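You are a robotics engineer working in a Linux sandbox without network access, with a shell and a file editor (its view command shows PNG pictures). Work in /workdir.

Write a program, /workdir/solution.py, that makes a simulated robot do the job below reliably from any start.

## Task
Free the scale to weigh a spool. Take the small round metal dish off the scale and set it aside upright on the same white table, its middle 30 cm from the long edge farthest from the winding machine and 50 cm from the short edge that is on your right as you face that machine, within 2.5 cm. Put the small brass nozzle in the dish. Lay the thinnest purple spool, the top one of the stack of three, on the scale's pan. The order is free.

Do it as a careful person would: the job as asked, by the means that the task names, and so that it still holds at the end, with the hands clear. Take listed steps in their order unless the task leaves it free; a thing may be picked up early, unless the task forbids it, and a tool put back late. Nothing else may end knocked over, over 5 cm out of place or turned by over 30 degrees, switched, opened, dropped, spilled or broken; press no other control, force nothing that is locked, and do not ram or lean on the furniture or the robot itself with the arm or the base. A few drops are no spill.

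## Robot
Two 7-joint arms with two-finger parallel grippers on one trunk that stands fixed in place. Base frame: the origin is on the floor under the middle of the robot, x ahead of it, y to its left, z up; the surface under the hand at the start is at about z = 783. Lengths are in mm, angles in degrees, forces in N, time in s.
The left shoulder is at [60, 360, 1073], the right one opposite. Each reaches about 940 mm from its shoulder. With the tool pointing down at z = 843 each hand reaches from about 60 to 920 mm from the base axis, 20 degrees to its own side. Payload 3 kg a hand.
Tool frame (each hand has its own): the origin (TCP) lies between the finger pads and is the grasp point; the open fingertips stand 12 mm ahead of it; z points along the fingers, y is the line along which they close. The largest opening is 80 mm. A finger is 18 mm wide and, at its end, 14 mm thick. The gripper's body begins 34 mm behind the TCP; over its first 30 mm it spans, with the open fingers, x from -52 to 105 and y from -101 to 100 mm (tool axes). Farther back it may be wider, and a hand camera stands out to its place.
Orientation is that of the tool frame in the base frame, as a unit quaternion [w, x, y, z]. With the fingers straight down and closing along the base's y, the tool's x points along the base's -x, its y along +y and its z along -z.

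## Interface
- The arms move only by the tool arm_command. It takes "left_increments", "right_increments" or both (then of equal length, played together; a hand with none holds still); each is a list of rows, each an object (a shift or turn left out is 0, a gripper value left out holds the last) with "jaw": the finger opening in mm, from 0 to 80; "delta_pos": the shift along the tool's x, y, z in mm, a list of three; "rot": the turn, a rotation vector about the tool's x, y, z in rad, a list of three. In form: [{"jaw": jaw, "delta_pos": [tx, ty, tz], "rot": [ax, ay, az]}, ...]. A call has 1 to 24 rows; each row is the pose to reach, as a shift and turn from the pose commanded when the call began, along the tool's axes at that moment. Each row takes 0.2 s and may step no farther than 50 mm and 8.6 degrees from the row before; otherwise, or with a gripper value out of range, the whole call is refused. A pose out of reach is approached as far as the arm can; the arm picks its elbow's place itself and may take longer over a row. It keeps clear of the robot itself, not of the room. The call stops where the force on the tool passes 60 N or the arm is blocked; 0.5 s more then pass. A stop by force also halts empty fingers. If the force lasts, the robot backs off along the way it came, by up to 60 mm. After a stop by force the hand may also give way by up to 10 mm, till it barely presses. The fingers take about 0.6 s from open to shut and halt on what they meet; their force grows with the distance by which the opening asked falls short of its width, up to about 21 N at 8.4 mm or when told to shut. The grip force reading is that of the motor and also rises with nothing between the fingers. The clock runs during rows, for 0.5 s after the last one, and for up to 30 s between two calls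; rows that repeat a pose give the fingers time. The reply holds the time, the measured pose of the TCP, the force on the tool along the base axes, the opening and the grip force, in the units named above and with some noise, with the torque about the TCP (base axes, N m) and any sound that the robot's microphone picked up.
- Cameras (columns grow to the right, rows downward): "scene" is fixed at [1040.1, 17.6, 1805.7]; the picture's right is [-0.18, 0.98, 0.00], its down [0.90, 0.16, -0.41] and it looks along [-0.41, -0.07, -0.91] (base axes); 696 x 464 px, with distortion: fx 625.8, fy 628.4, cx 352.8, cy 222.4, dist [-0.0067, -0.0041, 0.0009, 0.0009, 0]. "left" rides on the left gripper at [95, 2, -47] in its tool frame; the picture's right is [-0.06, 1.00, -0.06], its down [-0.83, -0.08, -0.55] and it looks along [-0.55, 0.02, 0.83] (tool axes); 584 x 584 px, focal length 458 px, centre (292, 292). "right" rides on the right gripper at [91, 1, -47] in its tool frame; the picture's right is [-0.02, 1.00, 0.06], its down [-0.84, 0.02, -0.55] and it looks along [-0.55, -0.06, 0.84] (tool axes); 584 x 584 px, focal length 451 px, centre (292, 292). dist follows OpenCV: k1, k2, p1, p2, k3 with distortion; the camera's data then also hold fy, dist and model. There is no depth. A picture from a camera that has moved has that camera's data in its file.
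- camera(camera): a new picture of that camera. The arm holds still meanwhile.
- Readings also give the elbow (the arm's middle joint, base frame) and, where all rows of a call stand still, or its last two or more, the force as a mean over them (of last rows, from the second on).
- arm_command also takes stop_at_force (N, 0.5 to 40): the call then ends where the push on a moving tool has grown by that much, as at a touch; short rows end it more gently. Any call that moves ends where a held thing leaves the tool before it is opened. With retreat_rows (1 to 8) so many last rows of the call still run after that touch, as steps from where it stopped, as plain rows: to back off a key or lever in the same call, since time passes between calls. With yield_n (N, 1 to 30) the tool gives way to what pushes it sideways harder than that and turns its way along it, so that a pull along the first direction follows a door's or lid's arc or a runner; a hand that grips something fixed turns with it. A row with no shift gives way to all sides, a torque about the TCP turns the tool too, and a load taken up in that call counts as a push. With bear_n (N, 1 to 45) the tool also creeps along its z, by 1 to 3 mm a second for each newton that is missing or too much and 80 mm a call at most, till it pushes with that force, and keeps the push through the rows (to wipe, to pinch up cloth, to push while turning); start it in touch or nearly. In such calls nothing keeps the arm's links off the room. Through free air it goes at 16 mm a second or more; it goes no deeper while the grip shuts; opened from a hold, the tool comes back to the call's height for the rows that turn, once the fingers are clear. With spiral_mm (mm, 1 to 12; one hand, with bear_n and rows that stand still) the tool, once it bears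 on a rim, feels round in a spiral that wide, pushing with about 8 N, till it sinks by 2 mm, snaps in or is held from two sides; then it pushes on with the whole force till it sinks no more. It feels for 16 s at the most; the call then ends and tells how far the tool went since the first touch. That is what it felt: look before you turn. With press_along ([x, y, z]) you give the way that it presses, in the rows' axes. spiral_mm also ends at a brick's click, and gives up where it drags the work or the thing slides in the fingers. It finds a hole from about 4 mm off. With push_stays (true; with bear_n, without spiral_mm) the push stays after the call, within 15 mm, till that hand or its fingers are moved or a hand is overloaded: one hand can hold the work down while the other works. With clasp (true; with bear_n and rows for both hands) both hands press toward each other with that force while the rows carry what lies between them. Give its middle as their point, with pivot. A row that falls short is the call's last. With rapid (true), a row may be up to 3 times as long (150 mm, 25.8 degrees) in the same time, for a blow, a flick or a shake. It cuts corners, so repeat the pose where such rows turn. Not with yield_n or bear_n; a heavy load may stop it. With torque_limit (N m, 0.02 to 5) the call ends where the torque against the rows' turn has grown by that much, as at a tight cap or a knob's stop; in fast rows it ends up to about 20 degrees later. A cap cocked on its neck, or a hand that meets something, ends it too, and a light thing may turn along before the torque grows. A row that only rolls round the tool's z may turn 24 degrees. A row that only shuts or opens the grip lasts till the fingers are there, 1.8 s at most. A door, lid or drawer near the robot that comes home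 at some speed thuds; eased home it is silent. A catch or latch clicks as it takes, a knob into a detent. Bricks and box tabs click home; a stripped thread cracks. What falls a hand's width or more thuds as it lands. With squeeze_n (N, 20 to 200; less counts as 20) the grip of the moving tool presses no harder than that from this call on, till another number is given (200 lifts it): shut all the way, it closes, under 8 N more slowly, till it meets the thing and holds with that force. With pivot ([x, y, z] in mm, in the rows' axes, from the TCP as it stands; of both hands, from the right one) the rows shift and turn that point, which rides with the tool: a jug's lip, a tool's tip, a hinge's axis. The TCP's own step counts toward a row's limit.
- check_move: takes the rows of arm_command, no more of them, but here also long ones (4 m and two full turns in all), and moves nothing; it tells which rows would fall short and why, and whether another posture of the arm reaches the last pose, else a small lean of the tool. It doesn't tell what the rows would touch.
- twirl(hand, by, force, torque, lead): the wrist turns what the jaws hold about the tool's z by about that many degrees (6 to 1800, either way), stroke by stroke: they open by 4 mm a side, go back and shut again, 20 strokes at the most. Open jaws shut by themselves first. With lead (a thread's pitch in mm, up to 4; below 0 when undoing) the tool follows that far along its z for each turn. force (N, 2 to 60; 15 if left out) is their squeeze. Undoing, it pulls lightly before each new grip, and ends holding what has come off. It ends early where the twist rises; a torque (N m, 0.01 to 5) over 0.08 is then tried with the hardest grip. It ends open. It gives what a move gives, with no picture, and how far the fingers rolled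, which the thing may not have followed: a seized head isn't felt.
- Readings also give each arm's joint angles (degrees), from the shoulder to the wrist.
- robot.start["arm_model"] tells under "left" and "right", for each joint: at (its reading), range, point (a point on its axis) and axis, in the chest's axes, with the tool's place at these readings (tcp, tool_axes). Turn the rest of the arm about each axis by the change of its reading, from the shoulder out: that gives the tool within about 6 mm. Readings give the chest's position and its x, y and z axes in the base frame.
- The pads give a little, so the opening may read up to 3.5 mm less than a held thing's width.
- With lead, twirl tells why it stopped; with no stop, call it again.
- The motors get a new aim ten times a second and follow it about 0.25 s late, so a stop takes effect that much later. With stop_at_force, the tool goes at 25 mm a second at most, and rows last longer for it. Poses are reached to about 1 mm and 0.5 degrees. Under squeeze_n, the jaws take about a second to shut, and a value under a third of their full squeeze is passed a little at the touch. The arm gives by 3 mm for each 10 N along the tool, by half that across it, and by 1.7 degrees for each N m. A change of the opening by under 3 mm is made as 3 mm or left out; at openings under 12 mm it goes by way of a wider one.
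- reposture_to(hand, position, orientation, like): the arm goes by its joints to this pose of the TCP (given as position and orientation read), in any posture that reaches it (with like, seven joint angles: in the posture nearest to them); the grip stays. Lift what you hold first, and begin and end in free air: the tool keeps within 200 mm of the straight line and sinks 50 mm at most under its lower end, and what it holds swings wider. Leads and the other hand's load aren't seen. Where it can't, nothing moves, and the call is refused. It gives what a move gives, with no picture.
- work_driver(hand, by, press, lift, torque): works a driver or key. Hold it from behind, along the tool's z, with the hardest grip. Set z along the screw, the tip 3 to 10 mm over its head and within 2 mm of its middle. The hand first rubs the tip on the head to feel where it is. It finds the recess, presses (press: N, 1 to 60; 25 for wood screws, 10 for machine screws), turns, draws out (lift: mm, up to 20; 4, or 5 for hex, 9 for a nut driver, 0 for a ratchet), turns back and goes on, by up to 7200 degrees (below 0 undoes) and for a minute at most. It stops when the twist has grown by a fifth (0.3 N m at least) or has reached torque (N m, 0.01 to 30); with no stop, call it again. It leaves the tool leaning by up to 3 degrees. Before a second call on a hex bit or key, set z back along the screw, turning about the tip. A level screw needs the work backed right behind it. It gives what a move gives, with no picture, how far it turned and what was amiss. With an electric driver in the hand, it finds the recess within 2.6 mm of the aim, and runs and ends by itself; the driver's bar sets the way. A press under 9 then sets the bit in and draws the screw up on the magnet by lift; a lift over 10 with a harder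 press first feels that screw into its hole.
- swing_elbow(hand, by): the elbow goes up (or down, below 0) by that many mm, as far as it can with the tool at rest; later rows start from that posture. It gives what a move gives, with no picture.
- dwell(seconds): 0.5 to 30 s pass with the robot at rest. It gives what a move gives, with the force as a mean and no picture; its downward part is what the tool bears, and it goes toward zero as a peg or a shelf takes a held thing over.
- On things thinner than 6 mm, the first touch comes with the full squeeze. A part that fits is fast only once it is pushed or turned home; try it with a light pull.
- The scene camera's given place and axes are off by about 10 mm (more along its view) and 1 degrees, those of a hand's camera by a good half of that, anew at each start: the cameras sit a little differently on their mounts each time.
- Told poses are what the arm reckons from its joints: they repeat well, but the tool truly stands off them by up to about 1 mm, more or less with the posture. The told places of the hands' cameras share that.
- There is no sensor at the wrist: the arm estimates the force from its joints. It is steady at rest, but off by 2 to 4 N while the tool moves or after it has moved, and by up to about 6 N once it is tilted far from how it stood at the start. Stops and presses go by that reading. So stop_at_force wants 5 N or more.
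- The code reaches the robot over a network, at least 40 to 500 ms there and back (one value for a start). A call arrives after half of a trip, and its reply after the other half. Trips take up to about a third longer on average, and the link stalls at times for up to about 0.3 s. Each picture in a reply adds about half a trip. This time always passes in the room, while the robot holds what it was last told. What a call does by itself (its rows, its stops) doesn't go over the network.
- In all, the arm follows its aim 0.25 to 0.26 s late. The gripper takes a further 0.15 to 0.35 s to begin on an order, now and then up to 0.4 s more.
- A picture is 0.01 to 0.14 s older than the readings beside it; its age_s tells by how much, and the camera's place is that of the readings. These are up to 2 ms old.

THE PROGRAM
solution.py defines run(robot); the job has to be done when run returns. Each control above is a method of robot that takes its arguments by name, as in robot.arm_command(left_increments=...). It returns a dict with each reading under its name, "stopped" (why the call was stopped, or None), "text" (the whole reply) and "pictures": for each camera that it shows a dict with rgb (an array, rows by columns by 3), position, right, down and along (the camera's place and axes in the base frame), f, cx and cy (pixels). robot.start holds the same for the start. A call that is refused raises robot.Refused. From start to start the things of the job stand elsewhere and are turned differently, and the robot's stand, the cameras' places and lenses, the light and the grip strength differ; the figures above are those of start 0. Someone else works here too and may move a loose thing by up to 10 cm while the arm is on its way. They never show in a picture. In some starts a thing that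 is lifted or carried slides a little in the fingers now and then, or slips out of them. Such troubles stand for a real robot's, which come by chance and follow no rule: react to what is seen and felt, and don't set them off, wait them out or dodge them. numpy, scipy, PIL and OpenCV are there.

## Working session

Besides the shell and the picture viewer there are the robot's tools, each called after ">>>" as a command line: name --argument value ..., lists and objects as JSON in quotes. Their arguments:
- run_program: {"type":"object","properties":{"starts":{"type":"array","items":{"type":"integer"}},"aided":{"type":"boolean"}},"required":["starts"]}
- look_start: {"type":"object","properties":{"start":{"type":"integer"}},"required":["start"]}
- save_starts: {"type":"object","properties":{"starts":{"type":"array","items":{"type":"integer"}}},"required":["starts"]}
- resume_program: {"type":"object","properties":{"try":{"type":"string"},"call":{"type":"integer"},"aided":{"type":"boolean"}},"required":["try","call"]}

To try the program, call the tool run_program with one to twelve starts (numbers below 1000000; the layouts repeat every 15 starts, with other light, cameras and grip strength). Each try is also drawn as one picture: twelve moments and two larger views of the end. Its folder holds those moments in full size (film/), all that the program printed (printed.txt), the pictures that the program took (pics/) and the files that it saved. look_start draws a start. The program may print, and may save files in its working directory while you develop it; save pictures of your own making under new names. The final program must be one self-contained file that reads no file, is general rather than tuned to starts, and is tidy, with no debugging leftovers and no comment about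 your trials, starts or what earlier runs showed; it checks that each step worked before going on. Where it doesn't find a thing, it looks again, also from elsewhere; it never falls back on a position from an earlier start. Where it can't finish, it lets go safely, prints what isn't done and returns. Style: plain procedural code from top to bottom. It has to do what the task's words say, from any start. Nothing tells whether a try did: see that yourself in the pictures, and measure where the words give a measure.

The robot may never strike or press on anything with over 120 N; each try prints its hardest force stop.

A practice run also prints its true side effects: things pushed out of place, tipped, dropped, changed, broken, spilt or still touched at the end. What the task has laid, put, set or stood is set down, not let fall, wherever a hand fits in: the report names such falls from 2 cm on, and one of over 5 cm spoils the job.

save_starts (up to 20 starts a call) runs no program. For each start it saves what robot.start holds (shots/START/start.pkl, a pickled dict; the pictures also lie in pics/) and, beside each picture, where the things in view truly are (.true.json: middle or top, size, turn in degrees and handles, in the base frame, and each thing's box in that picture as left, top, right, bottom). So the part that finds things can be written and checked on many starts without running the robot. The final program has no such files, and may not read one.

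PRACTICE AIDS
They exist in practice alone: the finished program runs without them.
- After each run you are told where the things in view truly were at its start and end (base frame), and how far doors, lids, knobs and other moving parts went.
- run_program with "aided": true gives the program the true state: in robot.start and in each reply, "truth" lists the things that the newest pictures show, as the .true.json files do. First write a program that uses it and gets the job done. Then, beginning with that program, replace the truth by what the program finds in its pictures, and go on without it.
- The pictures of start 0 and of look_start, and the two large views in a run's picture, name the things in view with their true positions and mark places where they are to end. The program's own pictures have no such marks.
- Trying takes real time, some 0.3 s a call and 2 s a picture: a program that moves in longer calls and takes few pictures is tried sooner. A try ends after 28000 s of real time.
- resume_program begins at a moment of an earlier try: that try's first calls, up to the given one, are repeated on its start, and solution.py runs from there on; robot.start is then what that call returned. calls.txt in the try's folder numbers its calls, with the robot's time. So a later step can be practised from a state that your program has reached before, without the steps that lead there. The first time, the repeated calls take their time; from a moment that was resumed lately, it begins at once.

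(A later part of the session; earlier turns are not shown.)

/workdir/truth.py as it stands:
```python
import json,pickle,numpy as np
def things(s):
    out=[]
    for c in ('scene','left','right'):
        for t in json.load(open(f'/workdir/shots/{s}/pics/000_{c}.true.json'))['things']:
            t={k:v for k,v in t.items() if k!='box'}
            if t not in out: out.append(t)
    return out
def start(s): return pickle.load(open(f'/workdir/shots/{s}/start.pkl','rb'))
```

View /workdir/pics/m0.png

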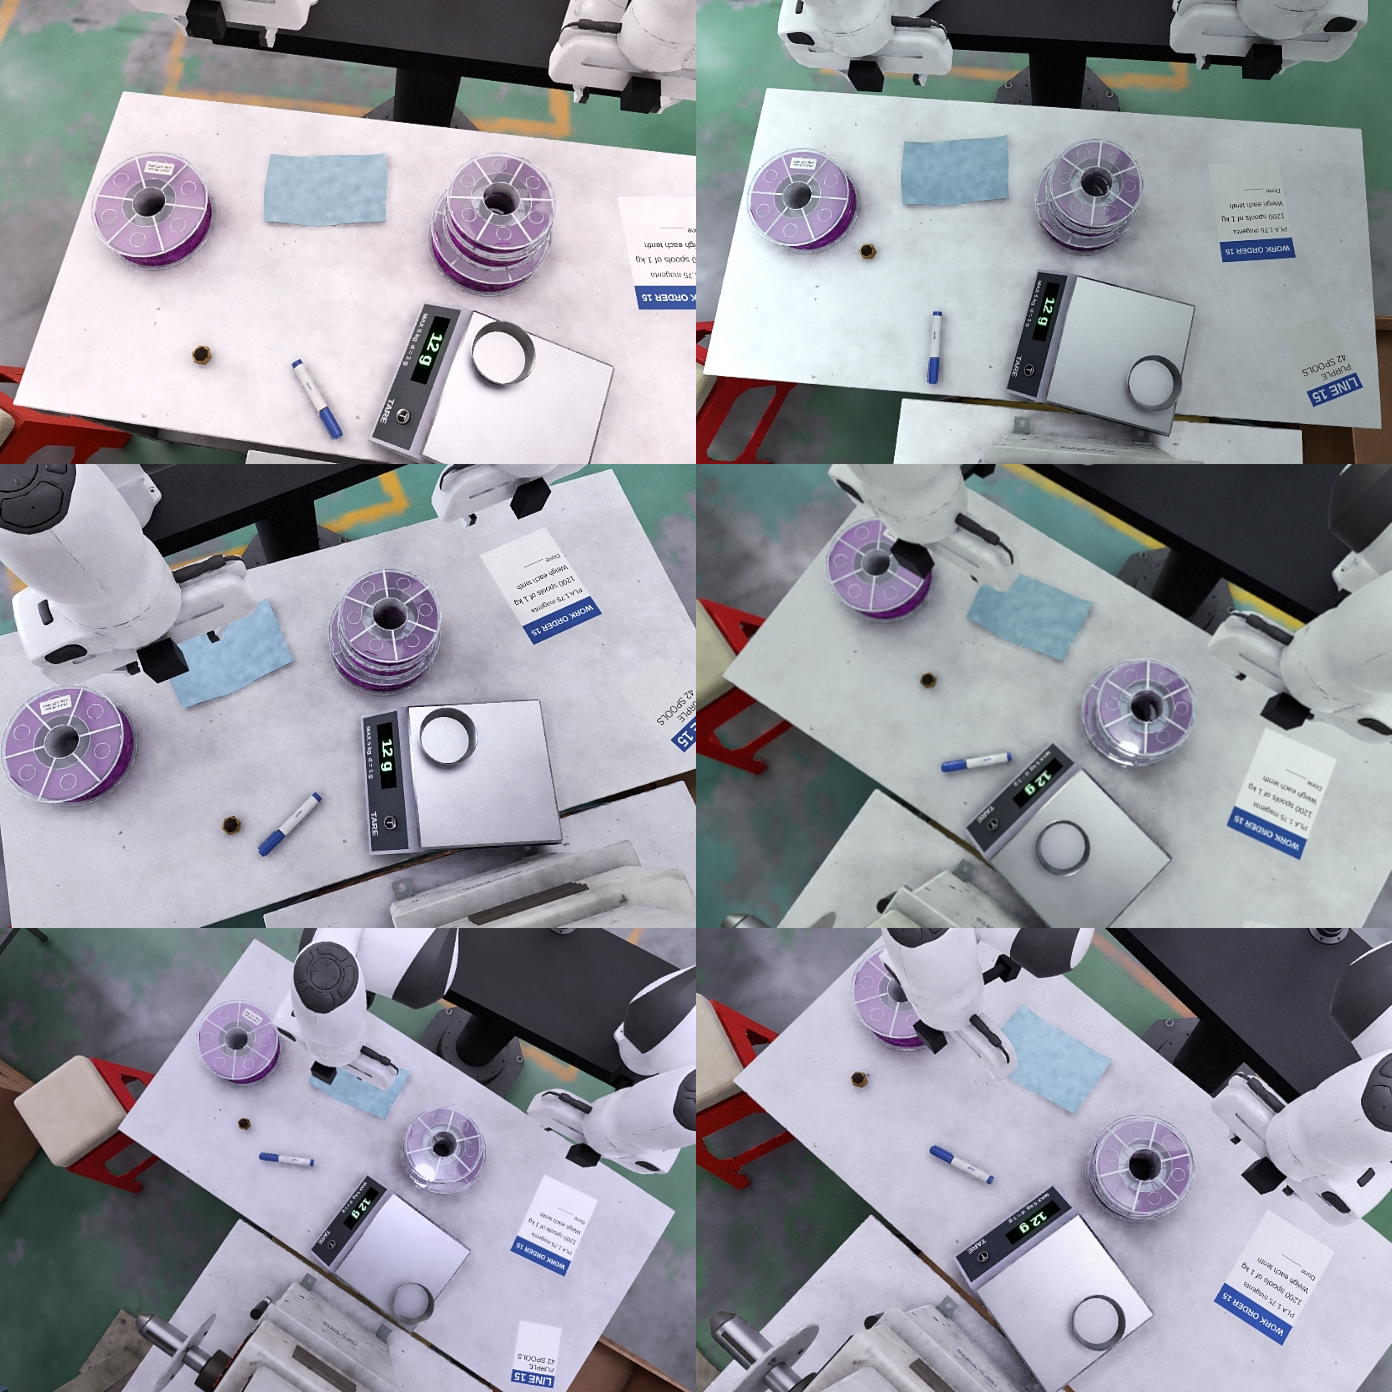

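View /workdir/pics/m1.png

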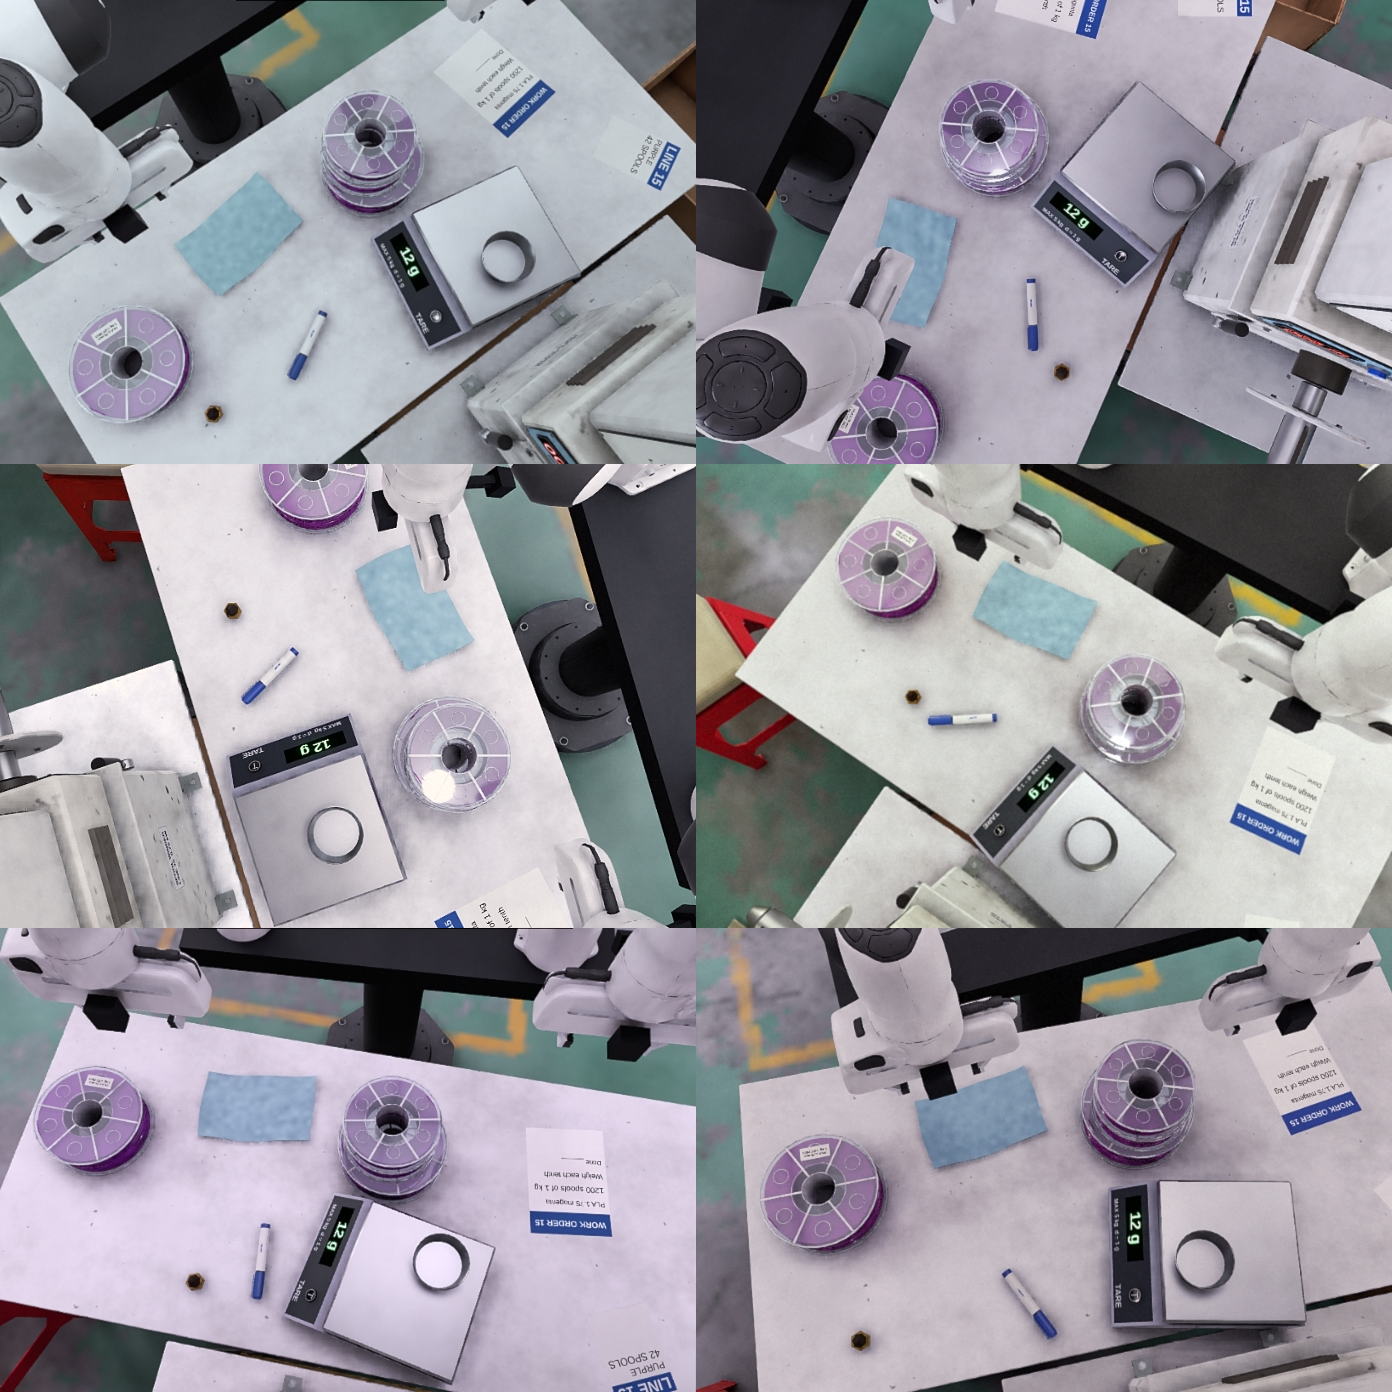

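View /workdir/pics/m2.png

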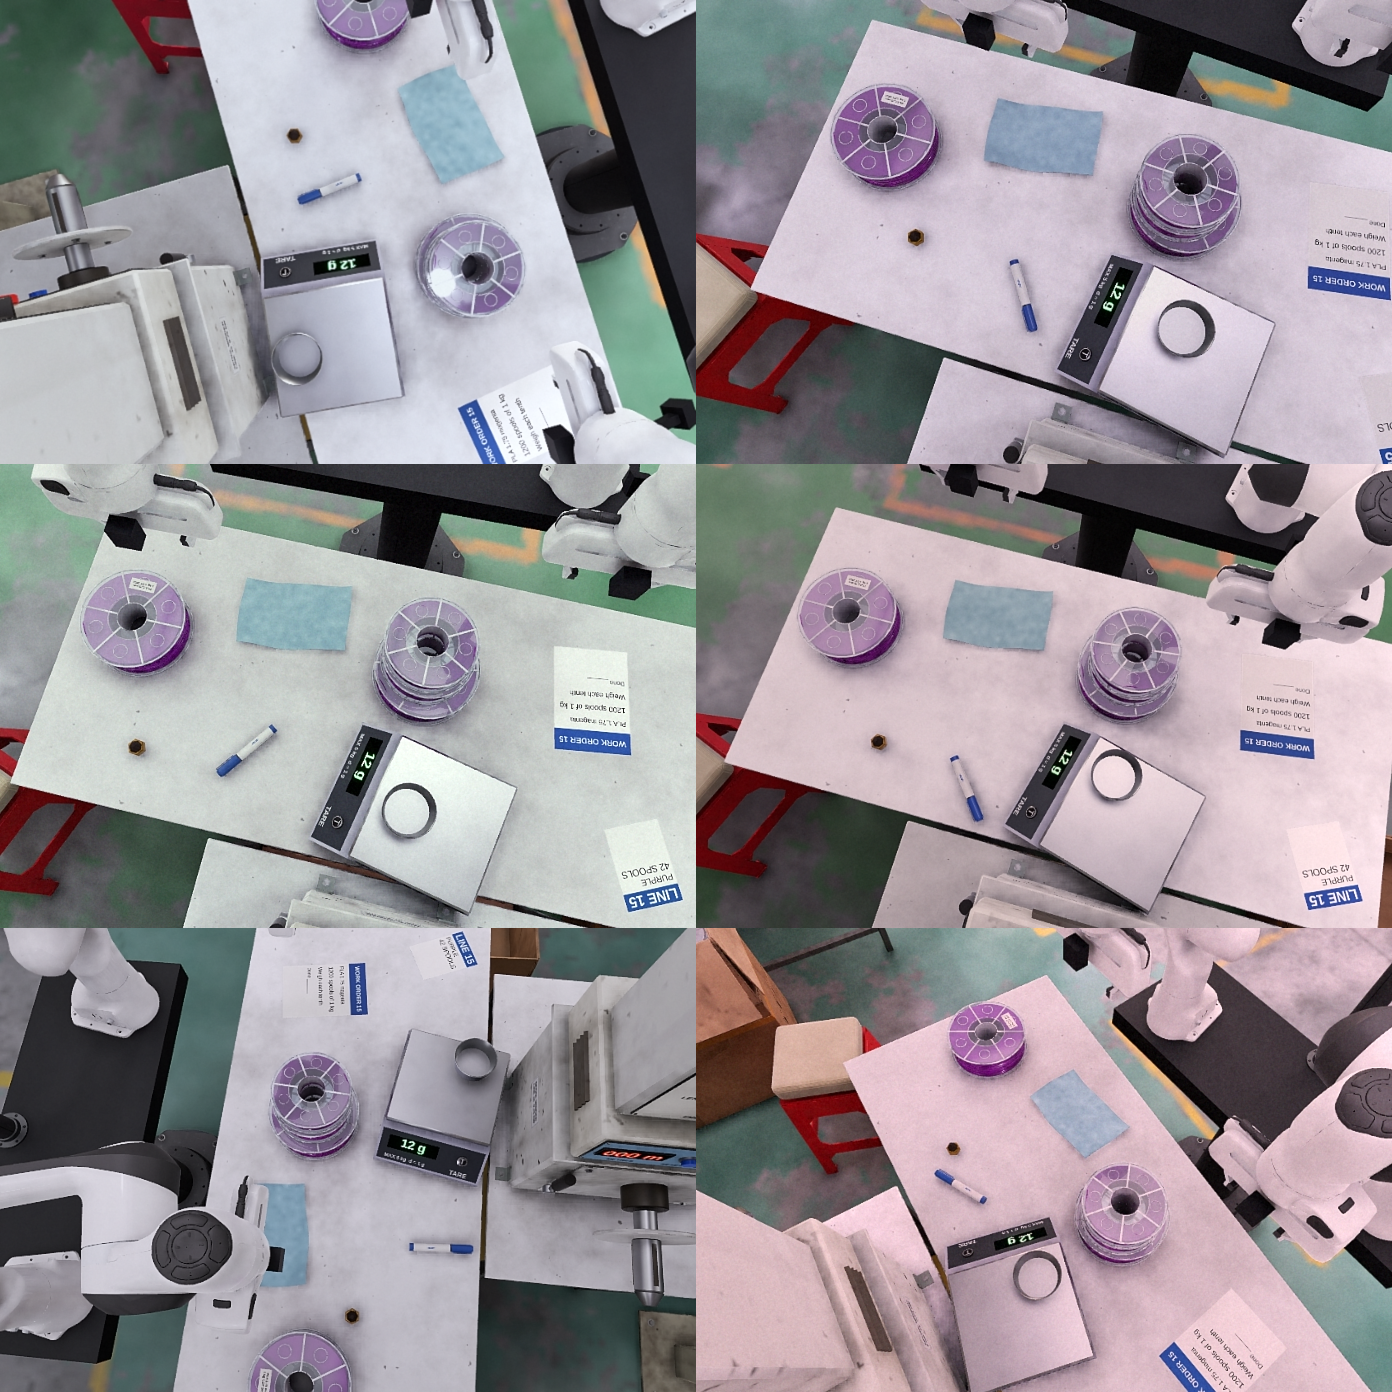

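```bash
cd /workdir && python3 -c "
from PIL import Image
for c in ('left','right'):
    im=Image.new('RGB',(584*3,584*2))
    for i,s in enumerate([1,2,4,7,12,13]): im.paste(Image.open(f'shots/{s}/pics/000_{c}.png'),(584*(i%3),584*(i//3)))
    im.save(f'pics/h{c}.png')
"
python3 -c "
from truth import *
from scipy.spatial.transform import Rotation as R
np.set_printoptions(precision=2,suppress=True)
for s in range(20):
    d=start(s)
    for c in ('left','right'):
        p=d['pictures'][c]; q=d[c+'_orientation']; M=R.from_quat(q[1:]+q[:1]).as_matrix()
        print(s,c,M.T@(p['position']-d[c+'_position']),M.T@p['along'],p['f'],p['cx'],p['rgb'].shape,p.get('dist'),end=' | ')
    p=d['pictures']['scene'];print(p['f'],p['rgb'].shape,p.get('model'),p.get('dist'))
"
```

```text
0 left [ 95.5    1.48 -47.39] [-0.56  0.02  0.83] 458.1 292.0 (584, 584, 3) None | 0 right [ 91.   -0.4 -47.3] [-0.55 -0.06  0.84] 451.0 292.0 (584, 584, 3) None | 625.8 (464, 696, 3) radial [-0.01 -0.    0.    0.    0.  ]
1 left [ 90.7  -2.6 -46.5] [-0.51  0.04  0.86] 473.5 292.0 (584, 584, 3) None | 1 right [ 86.21   4.7  -43.37] [-0.59 -0.05  0.81] 502.6 292.0 (584, 584, 3) None | 539.4 (464, 696, 3) radial [-0.02  0.   -0.    0.    0.  ]
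2 left [ 91.5   2.4 -47.2] [-0.55  0.02  0.84] 461.9 292.0 (584, 584, 3) None | 2 right [ 88.5   -6.28 -46.08] [-0.53  0.02  0.85] 445.2 292.0 (584, 584, 3) None | 557.9 (464, 696, 3) radial [ 0.04 -0.01  0.    0.    0.  ]
3 left [ 88.2   -3.22 -42.41] [-0.62  0.05  0.78] 442.5 292.0 (584, 584, 3) None | 3 right [ 85.2  -2.7 -42.2] [-0.58 -0.01  0.81] 493.8 292.0 (584, 584, 3) None | 514.6 (464, 696, 3) radial [0.01 0.   0.   0.   0.  ]
4 left [ 89.91   2.1  -44.18] [-0.62  0.03  0.78] 521.5 292.0 (584, 584, 3) None | 4 right [ 93.89   3.89 -47.21] [-0.56  0.07  0.83] 467.9 292.0 (584, 584, 3) None | 424.4 (464, 696, 3) radial [-0.02 -0.01 -0.    0.    0.  ]
5 left [ 89.47  -5.41 -42.65] [-0.56 -0.    0.83] 493.8 292.0 (584, 584, 3) None | 5 right [ 84.99   2.67 -44.  ] [-0.53  0.06  0.85] 485.3 292.0 (584, 584, 3) None | 565.4 (464, 696, 3) radial [ 0.02  0.   -0.   -0.    0.  ]
6 left [ 92.8   2.9 -43. ] [-0.53  0.01  0.85] 509.7 292.0 (584, 584, 3) None | 6 right [ 89.3   -2.32 -41.2 ] [-0.57  0.03  0.82] 479.7 292.0 (584, 584, 3) None | 572.2 (464, 696, 3) radial [ 0.04 -0.03 -0.   -0.    0.  ]
7 left [ 89.3   4.5 -46.2] [-0.56 -0.02  0.82] 468.3 292.0 (584, 584, 3) None | 7 right [ 85.9   3.5 -46.1] [-0.51 -0.06  0.86] 514.5 292.0 (584, 584, 3) None | 548.4 (464, 696, 3) radial [-0.01  0.    0.    0.    0.  ]
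8 left [ 93.5   3.5 -45.8] [-0.62  0.01  0.79] 527.2 292.0 (584, 584, 3) None | 8 right [ 86.62   1.57 -40.77] [-0.61 -0.02  0.79] 469.0 292.0 (584, 584, 3) None | 597.2 (464, 696, 3) radial [ 0.01 -0.   -0.    0.    0.  ]
9 left [ 85.5  -0.5 -45.4] [-0.63 -0.04  0.78] 478.3 292.0 (584, 584, 3) None | 9 right [ 83.3  -6.2 -42.6] [-0.56 -0.    0.83] 539.7 292.0 (584, 584, 3) None | 521.4 (464, 696, 3) radial [-0.02 -0.01  0.   -0.    0.  ]
10 left [ 91.9    3.11 -43.71] [-0.52 -0.05  0.85] 478.1 292.0 (584, 584, 3) None | 10 right [ 89.81  -1.8  -46.28] [-0.5   0.02  0.87] 474.8 292.0 (584, 584, 3) None | 569.4 (464, 696, 3) radial [ 0.01 -0.01 -0.   -0.    0.  ]
11 left [ 87.7   -4.49 -43.48] [-0.53 -0.03  0.85] 494.4 292.0 (584, 584, 3) None | 11 right [ 92.5  -6.  -42.1] [-0.53  0.04  0.85] 514.3 292.0 (584, 584, 3) None | 630.9 (464, 696, 3) radial [-0.01  0.01  0.    0.    0.  ]
12 left [ 89.1    1.98 -46.8 ] [-0.55  0.03  0.83] 448.6 292.0 (584, 584, 3) None | 12 right [ 86.6   2.2 -43. ] [-0.55 -0.06  0.83] 520.1 292.0 (584, 584, 3) None | 513.8 (464, 696, 3) radial [ 0.02 -0.    0.   -0.    0.  ]
13 left [ 90.8   -6.19 -44.49] [-0.61 -0.07  0.79] 447.8 292.0 (584, 584, 3) None | 13 right [ 84.91  -5.4  -42.97] [-0.63  0.02  0.78] 469.2 292.0 (584, 584, 3) None | 551.8 (464, 696, 3) radial [ 0.02 -0.01 -0.    0.    0.  ]
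14 left [ 86.69  -6.9  -43.63] [-0.59  0.01  0.81] 525.4 292.0 (584, 584, 3) None | 14 right [ 88.9  -6.  -46.5] [-0.57 -0.02  0.82] 507.7 292.0 (584, 584, 3) None | 558.2 (464, 696, 3) radial [-0.   -0.01 -0.    0.    0.  ]
15 left [ 84.    2.  -44.7] [-0.62 -0.06  0.78] 500.8 292.0 (584, 584, 3) None | 15 right [ 88.79   3.3  -46.22] [-0.52  0.06  0.85] 456.4 292.0 (584, 584, 3) None | 522.5 (464, 696, 3) radial [ 0.02 -0.01  0.    0.    0.  ]
16 left [ 88.7  -2.1 -47.6] [-0.62  0.02  0.78] 525.4 292.0 (584, 584, 3) None | 16 right [ 85.3    0.13 -43.3 ] [-0.51 -0.05  0.86] 500.0 292.0 (584, 584, 3) None | 489.5 (464, 696, 3) radial [-0.03  0.02  0.    0.    0.  ]
17 left [ 93.9  -6.7 -47.2] [-0.63  0.    0.78] 465.5 292.0 (584, 584, 3) None | 17 right [ 86.6  -6.8 -44.4] [-0.61 -0.06  0.79] 465.3 292.0 (584, 584, 3) None | 464.9 (464, 696, 3) radial [ 0.02 -0.01 -0.   -0.    0.  ]
18 left [ 84.11  -3.4  -43.37] [-0.63 -0.    0.78] 490.5 292.0 (584, 584, 3) None | 18 right [ 83.    -0.03 -41.3 ] [-0.52  0.01  0.86] 505.2 292.0 (584, 584, 3) None | 445.6 (464, 696, 3) radial [ 0.04 -0.    0.   -0.    0.  ]
19 left [ 86.4   0.9 -46.4] [-0.6  -0.02  0.8 ] 500.0 292.0 (584, 584, 3) None | 19 right [ 89.6   -1.58 -42.9 ] [-0.6  -0.06  0.79] 437.7 292.0 (584, 584, 3) None | 503.5 (464, 696, 3) radial [-0.01 -0.01 -0.   -0.    0.  ]
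```

View /workdir/pics/hleft.png

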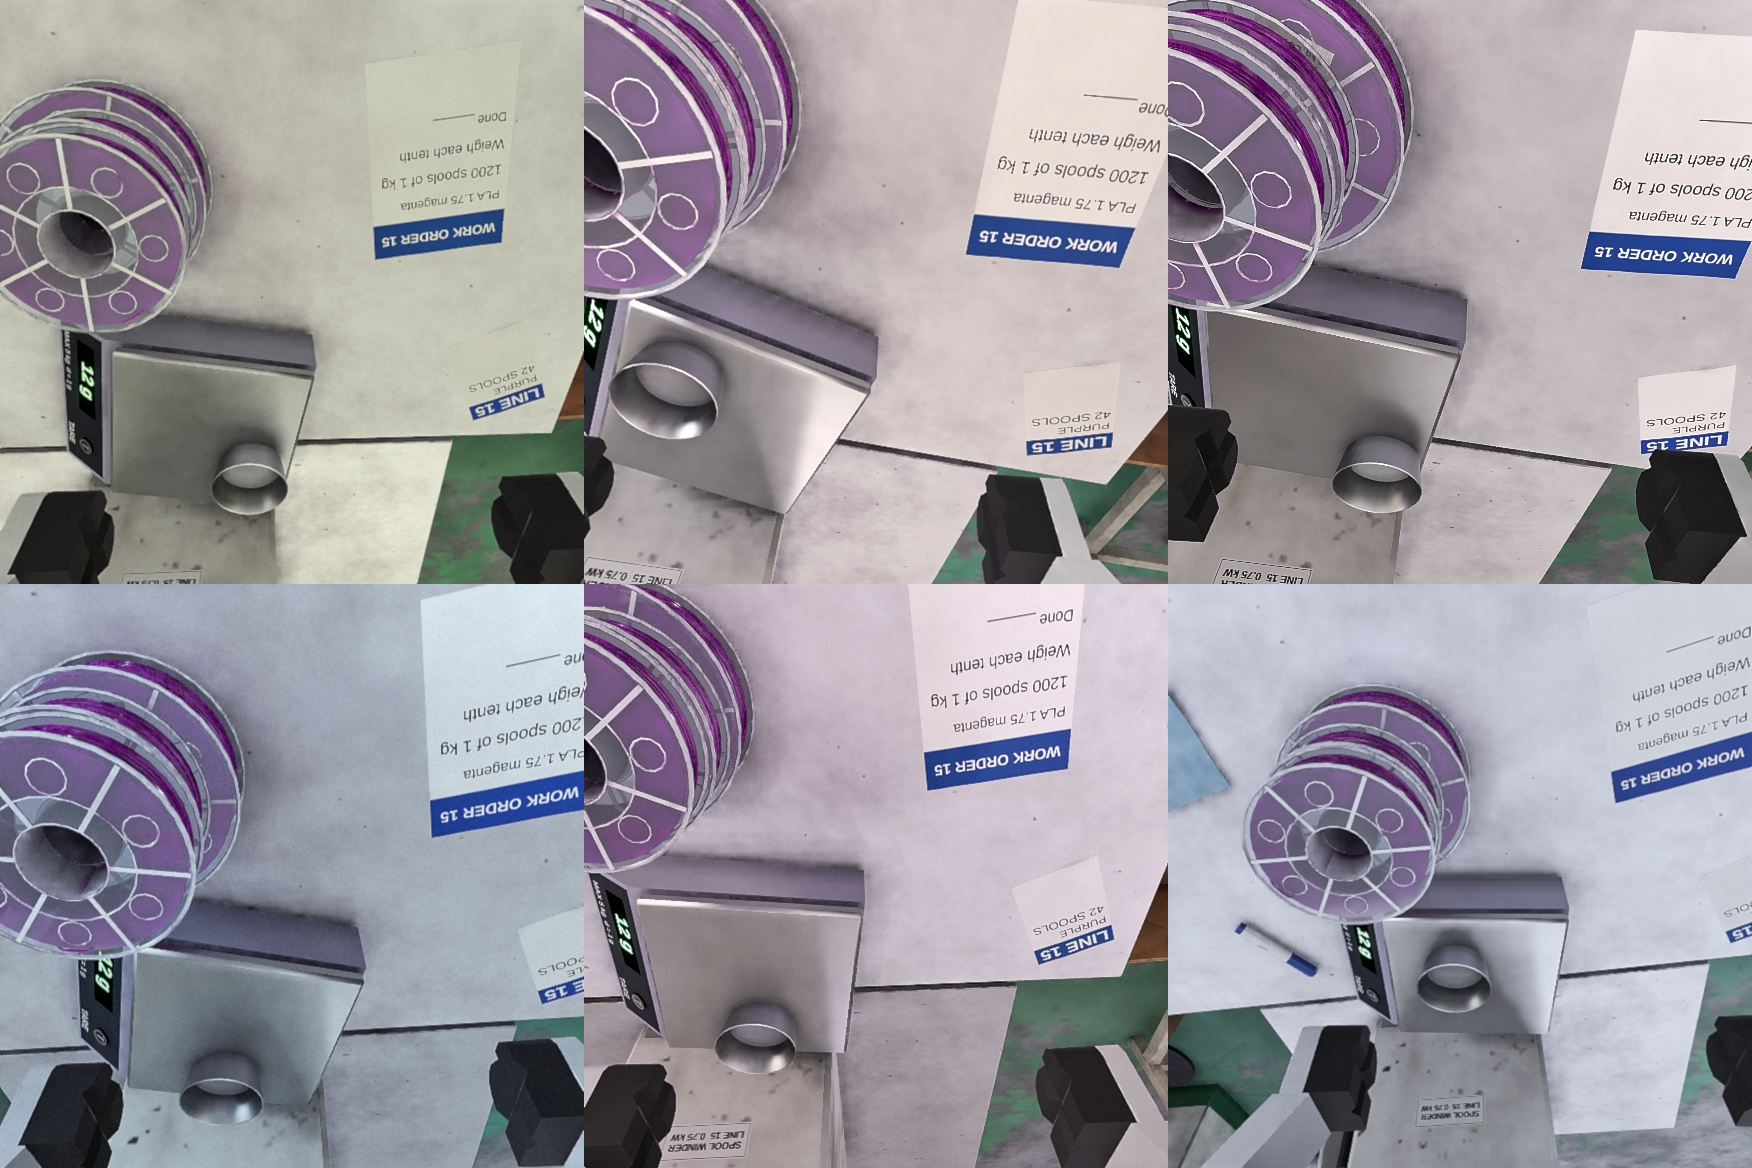

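```bash
cd /workdir && cat > mot.py <<'E'
import numpy as np, pickle
from scipy.spatial.transform import Rotation as Rot
S={}
def frame(h,t):
    h,t=np.radians([h,t])
    z=np.array([np.sin(t)*np.cos(h),np.sin(t)*np.sin(h),-np.cos(t)])
    x=np.array([np.cos(t)*np.cos(h),np.cos(t)*np.sin(h),np.sin(t)])
    return np.column_stack([x,np.cross(z,x),z])
def pose(hand):
    r=S['r'];q=r[hand+'_orientation']
    return np.array(r[hand+'_position'],float),Rot.from_quat([*q[1:],q[0]]).as_matrix()
def init(robot):
    S.update(robot=robot,r=robot.start,left=(180,0),right=(-180,0),log=[robot.start])
def show(hand,tag=''):
    r=S['r']
    print(tag,hand,r['time_s'],r[hand+'_position'],'F',r[hand+'_ft_force'],'T',r[hand+'_ft_torque'],'gap',r[hand+'_finger_gap'],r[hand+'_grip_force'],'q',r[hand+'_joint angles'],'el',r[hand+'_elbow'],r['stopped'],{k:v for k,v in r.items() if 'sound' in k})
def move(hand,p,h=None,t=None,jaw=None,step=40,tag='',**kw):
    p0,R0=pose(hand);h0,t0=S[hand]
    h=h0 if h is None else h;t=t0 if t is None else t
    p=np.array(p,float)
    n=int(max(1,np.ceil(np.linalg.norm(p-p0)/step),np.ceil(np.hypot(h-h0,t-t0)/7.5)))
    way=[(p0+(p-p0)*k/n,frame(h0+(h-h0)*k/n,t0+(t-t0)*k/n)) for k in range(1,n+1)]
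    for i in range(0,n,24):
        a,A=pose(hand)
        rows=[dict(delta_pos=(A.T@(q-a)).tolist(),rot=Rot.from_matrix(A.T@Q).as_rotvec().tolist(),**({} if jaw is None else {'jaw':jaw})) for q,Q in way[i:i+24]]
        S['r']=S['robot'].arm_command(**{hand+'_increments':rows},**kw)
        if S['r']['stopped']:break
    S[hand]=(h,t)
    a,A=pose(hand)
    show(hand,tag+' err %.1f %.1f'%(np.linalg.norm(a-p),np.degrees(Rot.from_matrix(A.T@frame(h,t)).magnitude())))
def jaw(hand,w,**kw):
    S['r']=S['robot'].arm_command(**{hand+'_increments':[{'jaw':w},{'jaw':w}]},**kw);show(hand,'jaw')
def pic(cam):
    r=S['robot'].camera(camera=cam);S['log'].append({**S['r'],**r});return r
def dump():
    pickle.dump(S['log'],open('log.pkl','wb'))
def tr(name,r=None):
    r=r or S['robot'].start
    T=r['truth'];T=T['things'] if isinstance(T,dict) else T
    return [t for t in T if t['name']==name]
E
cat mot.py > solution.py; cat >> solution.py <<'E'
def run(robot):
    init(robot)
    print(str(robot.start['truth'])[:300])
    d=np.array(tr('sample pan')[0]['centre']);n=np.array(tr('brass nozzle')[0]['centre'])
    s=np.array(max(tr('filament spool'),key=lambda t:t['centre'][2])['centre'])
    move('left',[560,250,1150],90,0);r=pic('left');print(r.keys(),r['text'])
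    move('left',[600,200,1150],0,34);pic('left');pic('scene')
    move('left',[780,180,1150],0,34);pic('left')
    move('left',[700,180,1150],0,80);pic('left')
    move('left',[d[0]-40,d[1],1000],0,34);pic('left');pic('scene')
    move('left',[s[0]-40,s[1],1060],0,34);pic('left')
    move('left',[600,200,1100],0,0)
    move('right',[560,-250,1150],-90,0);pic('right')
    move('right',[600,-60,1100],-90,-55);pic('right')
    move('right',[600,-300,1200],0,34);pic('right')
    move('right',[450,-400,1200],0,34);pic('right')
    move('right',[n[0]-50,n[1],900],0,34);pic('right')
    move('right',[n[0]-80,n[1],870],0,70);pic('right')
    move('right',[n[0]-80,n[1],1000],0,34)
    print(S['r']['text'])
    print(robot.check_move(right_increments=[{'delta_pos':[0,0,10]},{'delta_pos':[300,0,100]}]))
    print(robot.check_move(right_increments=[{'delta_pos':[0,0,10]}]))
    dump()
E
```

```text
(no output)
```

>>> run_program --starts '[0]' --aided true

```text
start 0: the program ran to its end; ended at 39 s after 30 calls; force stops 0; side effects: none; picture: runs/002_start0/film.png
truly, at the start (base frame, mm): sample pan middle [811.0, 167.0, 889.0], turned 130.0 degrees; weighing table top top [672.0, 60.0, 783.0], turned -88.0 degrees; brass nozzle middle [869.0, -293.0, 800.0], turned 30.0 degrees; filament spool middle [585.0, 140.0, 919.0], turned -22.0 degrees; counting scale pan top [880.0, 203.0, 871.0], turned -13.0 degrees; filament spool middle [585.0, 144.0, 874.0], turned -84.0 degrees; filament spool middle [590.0, 141.0, 816.0], turned -97.0 degrees; work order middle [554.0, 461.0, 783.0], its own corners [[438.0, 516.0, 783.0], [463.0, 371.0, 783.0], [670.0, 406.0, 783.0], [645.0, 552.0, 784.0]], 100% lying open; cleaning rag middle [535.0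, -152.0, 784.0], its own corners [[444.0, -55.0, 784.0], [481.0, -269.0, 784.0], [620.0, -248.0, 784.0], [583.0, -34.0, 784.0]], 100% lying open
truly, at the end (base frame, mm): sample pan middle [811.0, 167.0, 889.0], turned 130.0 degrees; weighing table top top [672.0, 60.0, 783.0], turned -88.0 degrees; brass nozzle middle [869.0, -293.0, 800.0], turned 30.0 degrees; filament spool middle [585.0, 140.0, 919.0], turned -22.0 degrees; counting scale pan top [880.0, 203.0, 871.0], turned -13.0 degrees; filament spool middle [585.0, 144.0, 874.0], turned -84.0 degrees; filament spool middle [642.0, -438.0, 816.0], turned -88.0 degrees; filament spool middle [590.0, 141.0, 816.0], turned -97.0 degrees; marker pen middle [906.0, -96.0, 792.0], turned 41.0 degrees; cleaning rag middle [535.0, -152.0, 784.0], its own corners [[444.0, -55.0, 784.0], [481.0, -269.0, 784.0], [620.0, -248.0, 784.0], [583.0, -34.0, 784.0]], 100% lying open; counting scale middle [872.0, 168.0, 827.0], turned -13.0 degrees; counting scale tare key middle [914.0, 41.0, 836.0], slid to -0.0 (shut 0.0, open 2.0); work order middle [554.0, 461.0, 783.0], its own corners [[438.0, 516.0, 783.0], [463.0, 371.0, 783.0], [670.0, 406.0, 783.0], [645.0, 552.0, 784.0]], 100% lying open
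truly, parts that move: counting scale tare key slides from 0 (shut) to 2 (open) mm: -0 at the start, -0 to -0 on the way, -0 at the end; line fifteen winder clamp lever turns from 0 (shut) to 70 (open) degrees: 0 at the start, 0 to 0 on the way, 0 at the end
, [645.0, 552.0, 784.0], [438.0, 516.0, 783.0], [463.0, 371.0, 783.0]], 'top_z': 784.0, 'own_corners': [[438.0, 516.0, 783.0], [463.0, 371.0, 783.0], [670.0, 406.0, 783.0], [645.0, 552.0, 784.0]], 'lies_open': 1.0}], 'pictures': {}}
{'stopped': None, 'text': 'every row is in reach', 'every row is in reach': '', 'truth': [{'name': 'sample pan', 'centre': [811.0, 167.0, 889.0], 'size': [92.0, 90.0, 36.0], 'yaw': 130.0, 'tilt': 0, 'foot_top_z': [871.0, 907.0]}, {'name': 'weighing table top', 'top': [672.0, 60.0, 783.0], 'size': [1250.0, 570.0], 'yaw': -88.0}, {'name': 'brass nozzle', 'centre': [869.0, -293.0, 800.0], 'size': [32.0, 31.0, 34.0], 'yaw': 30.0, 'tilt': 0, 'foot_top_z': [783.0, 817.0]}, {'name': 'filament spool', 'centre': [585.0, 140.0, 919.0], 'size': [164.0, 165.0, 40.0], 'yaw': -22.0, 'tilt': 0, 'foot_top_z': [899.0, 939.0]}, {'name': 'counting scale pan', 'top': [880.0, 203.0, 871.0], 'size': [220.0, 210.0], 'yaw': -13.0}, {'name': 'filament spool', 'centre': [585.0, 144.0, 874.0], 'size': [168.0, 169.0, 50.0], 'yaw': -84.0, 'tilt': 0, 'foot_top_z': [849.0, 899.0]}, {'name': 'filament spool', 'centre': [642.0, -438.0, 816.0], 'size': [198.0, 199.0, 66.0], 'yaw': -88.0, 'tilt': 0, 'foot_top_z': [783.0, 849.0]}, {'name': 'filament spool', 'centre': [590.0, 141.0, 816.0], 'size': [198.0, 199.0, 66.0], 'yaw': -97.0, 'tilt': 0, 'foot_top_z': [783.0, 849.0]}, {'name': 'marker pen', 'centre': [906.0, -96.0, 792.0], 'size': [135.0, 20.0, 18.0], 'yaw': 41.0, 'tilt': 0, 'foot_top_z': [783.0, 801.0]}, {'name': 'cleaning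 rag', 'centre': [535.0, -152.0, 784.0], 'corners': [[620.0, -248.0, 784.0], [583.0, -34.0, 784.0], [444.0, -55.0, 784.0], [481.0, -269.0, 784.0]], 'top_z': 785.0, 'own_corners': [[444.0, -55.0, 784.0], [481.0, -269.0, 784.0], [620.0, -248.0, 784.0], [583.0, -34.0, 784.0]], 'lies_open': 1.0}, {'name': 'counting scale', 'centre': [872.0, 168.0, 827.0], 'size': [236.0, 300.0, 88.0], 'yaw': -13.0, 'tilt': 0, 'foot_top_z': [783.0, 871.0]}, {'name': 'counting scale tare key', 'centre': [914.0, 41.0, 836.0], 'handles': [[914.0, 40.0, 837.0]], 'moves': 'slides', 'axis': [0.13, 0.55, -0.82], 'now': -0.0, 'shut_open': [0.0, 2.0]}, {'name': 'work order', 'centre': [554.0, 461.0, 783.0], 'corners': [[670.0, 406.0, 783.0], [645.0, 552.0, 784.0], [438.0, 516.0, 783.0], [463.0, 371.0, 783.0]], 'top_z': 784.0, 'own_corners': [[438.0, 516.0, 783.0], [463.0, 371.0, 783.0], [670.0, 406.0, 783.0], [645.0, 552.0, 784.0]], 'lies_open': 1.0}], 'pictures': {}}
```

```bash
cd /workdir && ls runs/002_start0 runs/002_start0/pics | tr '\n' ' '; cut -c1-330 runs/002_start0/printed.txt | grep -v '^\(left\|right\)_'; cat > mont.py <<'E'
import sys
from PIL import Image, ImageDraw
out,cols,sc=sys.argv[1],int(sys.argv[2]),float(sys.argv[3]);fs=sys.argv[4:]
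ims=[Image.open(f).convert('RGB') for f in fs];ims=[i.resize((int(i.width*sc),int(i.height*sc)),Image.LANCZOS) for i in ims]
w=max(i.width for i in ims);h=max(i.height for i in ims)
M=Image.new('RGB',(w*cols,h*((len(ims)+cols-1)//cols)))
for k,i in enumerate(ims):
    ImageDraw.Draw(i).text((3,3),fs[k][-34:],fill=(255,0,0));M.paste(i,(w*(k%cols),h*(k//cols)))
M.save(out)
E
python3 mont.py pics/a.png 3 0.9 $(ls runs/002_start0/pics/*left.png | tail -6); python3 mont.py pics/b.png 3 0.9 $(ls runs/002_start0/pics/*right.png | tail -6)
```

```text
runs/002_start0: calls.txt film film.png log.pkl pics printed.txt solution.py  runs/002_start0/pics: 000_left.json 000_left.png 000_right.json 000_right.png 000_scene.json 000_scene.png 002_left.json 002_left.png 005_left.json 005_left.png 006_scene.json 006_scene.png 008_left.json 008_left.png 010_left.json 010_left.png 013_left.json 013_left.png 014_scene.json 014_scene.png 016_left.json 016_left.png 020_right.json 020_right.png 022_right.json 022_right.png 025_right.json 025_right.png 027_right.json 027_right.png 030_right.json 030_right.png 032_right.json 032_right.png [{'name': 'sample pan', 'centre': [811.0, 167.0, 889.0], 'size': [92.0, 90.0, 36.0], 'yaw': 130.0, 'tilt': 0, 'foot_top_z': [871.0, 907.0]}, {'name': 'weighing table top', 'top': [672.0, 60.0, 783.0], 'size': [1250.0, 570.0], 'yaw': -88.0}, {'name': 'brass nozzle', 'centre': [869.0, -293.0, 800.0], 
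 err 0.6 0.4 left 3.0 [560.1, 250.5, 1149.7] F [-1.1, 0.3, 0.4] T [-0.08, -0.28, -0.06] gap 79.9 0.0 q [15.0, -8.6, -2.4, 116.8, -0.5, 72.1, -77.6] el [93.9, 355.0, 1398.0] None {}
dict_keys(['stopped', 'text', 'taken', 'truth', 'pictures']) taken
 err 0.7 0.4 left 6.5 [599.8, 199.6, 1150.5] F [1.0, 1.2, -0.9] T [-0.14, 0.16, -0.06] gap 79.9 0.0 q [22.4, -13.7, -4.9, 133.4, -22.3, 29.0, -145.9] el [67.0, 365.0, 1398.9] None {}
 err 1.1 0.4 left 8.7 [779.8, 180.7, 1149.2] F [1.4, 0.6, -0.7] T [0.02, 0.06, -0.17] gap 79.9 0.0 q [19.7, 17.0, -5.4, 96.2, -12.6, 34.6, -156.4] el [222.9, 310.1, 1351.2] None {}
 err 0.7 0.8 left 11.2 [699.7, 180.3, 1150.5] F [5.6, -0.6, -2.2] T [0.07, -0.16, -0.23] gap 79.9 0.1 q [48.5, 2.9, -32.6, 118.2, -142.6, 25.0, -30.2] el [149.9, 325.0, 1384.8] None {}
 err 1.9 0.4 left 13.5 [771.0, 168.9, 999.8] F [1.3, 0.1, -0.1] T [0.04, 0.16, -0.07] gap 79.9 0.0 q [15.2, 25.7, -0.9, 105.2, -27.0, 18.1, -141.7] el [264.0, 305.9, 1322.0] None {}
 err 0.8 0.3 left 15.8 [545.3, 139.3, 1060.2] F [3.1, 0.2, 0.1] T [0.22, 0.31, 0.04] gap 79.9 0.2 q [23.2, -11.2, 0.7, 143.0, -38.8, 20.8, -122.9] el [76.9, 352.1, 1399.0] None {}
 err 0.9 0.3 left 17.8 [600.1, 199.3, 1100.5] F [0.4, -0.1, -0.7] T [-0.05, 0.09, 0.03] gap 79.9 0.1 q [27.2, 1.7, -10.7, 112.0, 0.3, 66.6, -163.4] el [147.0, 332.1, 1386.9] None {}
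 err 0.3 0.1 right 20.8 [560.1, -249.8, 1149.8] F [1.0, -0.8, 0.8] T [0.1, 0.05, -0.17] gap 79.9 0.1 q [12.0, -8.6, 0.4, 116.7, 0.0, 72.0, -77.6] el [93.1, -352.1, 1398.2] None {}
 err 1.1 0.4 right 23.3 [600.4, -60.4, 1100.9] F [0.2, 0.1, 0.6] T [0.0, -0.02, -0.22] gap 79.9 0.1 q [16.8, 5.5, 1.1, 116.7, 65.4, 58.7, -109.5] el [166.8, -326.0, 1379.9] None {}
 err 2.6 0.2 right 27.5 [598.4, -300.0, 1198.0] F [0.4, -1.6, -0.1] T [0.11, 0.0, -0.01] gap 79.9 0.0 q [16.4, -20.4, -8.9, 133.5, -12.7, 33.4, -164.3] el [31.0, -382.0, 1398.1] None {}
 err 0.8 0.4 right 29.6 [449.2, -399.8, 1199.9] F [1.1, -2.0, 0.4] T [0.38, 0.09, 0.06] gap 79.9 0.1 q [11.6, -52.0, -15.9, 154.2, -16.4, 43.0, -173.2] el [-132.0, -422.0, 1329.9] None {}
 err 1.1 0.3 right 33.0 [819.1, -291.9, 899.9] F [1.7, -0.9, -0.6] T [0.09, 0.04, -0.24] gap 79.9 0.0 q [14.8, 40.0, -9.7, 100.5, 9.2, 6.4, -179.9] el [320.1, -306.2, 1263.0] None {}
 err 2.8 2.4 right 36.8 [791.0, -293.1, 872.0] F [-0.8, -1.7, 0.0] T [0.11, -0.06, -0.23] gap 79.9 0.0 q [-41.4, 55.2, 50.9, 103.7, -163.5, 35.9, -52.5] el [319.0, -503.3, 1210.0] None {}
 err 0.2 0.3 right 38.7 [789.1, -293.2, 1000.1] F [-0.1, 1.3, -0.4] T [-0.08, 0.02, -0.48] gap 79.9 0.1 q [-44.1, 40.3, 55.8, 102.5, -67.7, 30.9, -131.7] el [279.9, -478.0, 1284.2] None {}
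time_s: 38.7
right joints allow a turn about the tool's z of: [330.0, -80.0]
chest position: [0.2, -0.2, 1073.0]
chest axes: [[1.0, -0.0001, -0.0002], [0.0001, 1.0, 0.0001], [0.0002, -0.0001, 1.0]]
{'stopped': None, 'text': 'right hand would fall short: row 2 (row 2: the arm is stretched; short by 142.0 mm and 0.0 degrees; no clear posture reaches the last pose from here)', 'right hand would fall short': 'row 2 (row 2: the arm is stretched; short by 142.0 mm and 0.0 degrees; no clear posture reaches the last pose from here
{'stopped': None, 'text': 'every row is in reach', 'every row is in reach': '', 'truth': [{'name': 'sample pan', 'centre': [811.0, 167.0, 889.0], 'size': [92.0, 90.0, 36.0], 'yaw': 130.0, 'tilt': 0, 'foot_top_z': [871.0, 907.0]}, {'name': 'weighing table top', 'top': [672.0, 60.0, 783.0], 'size': [1250.0, 570.0], 'yaw': -88.0}, 
```

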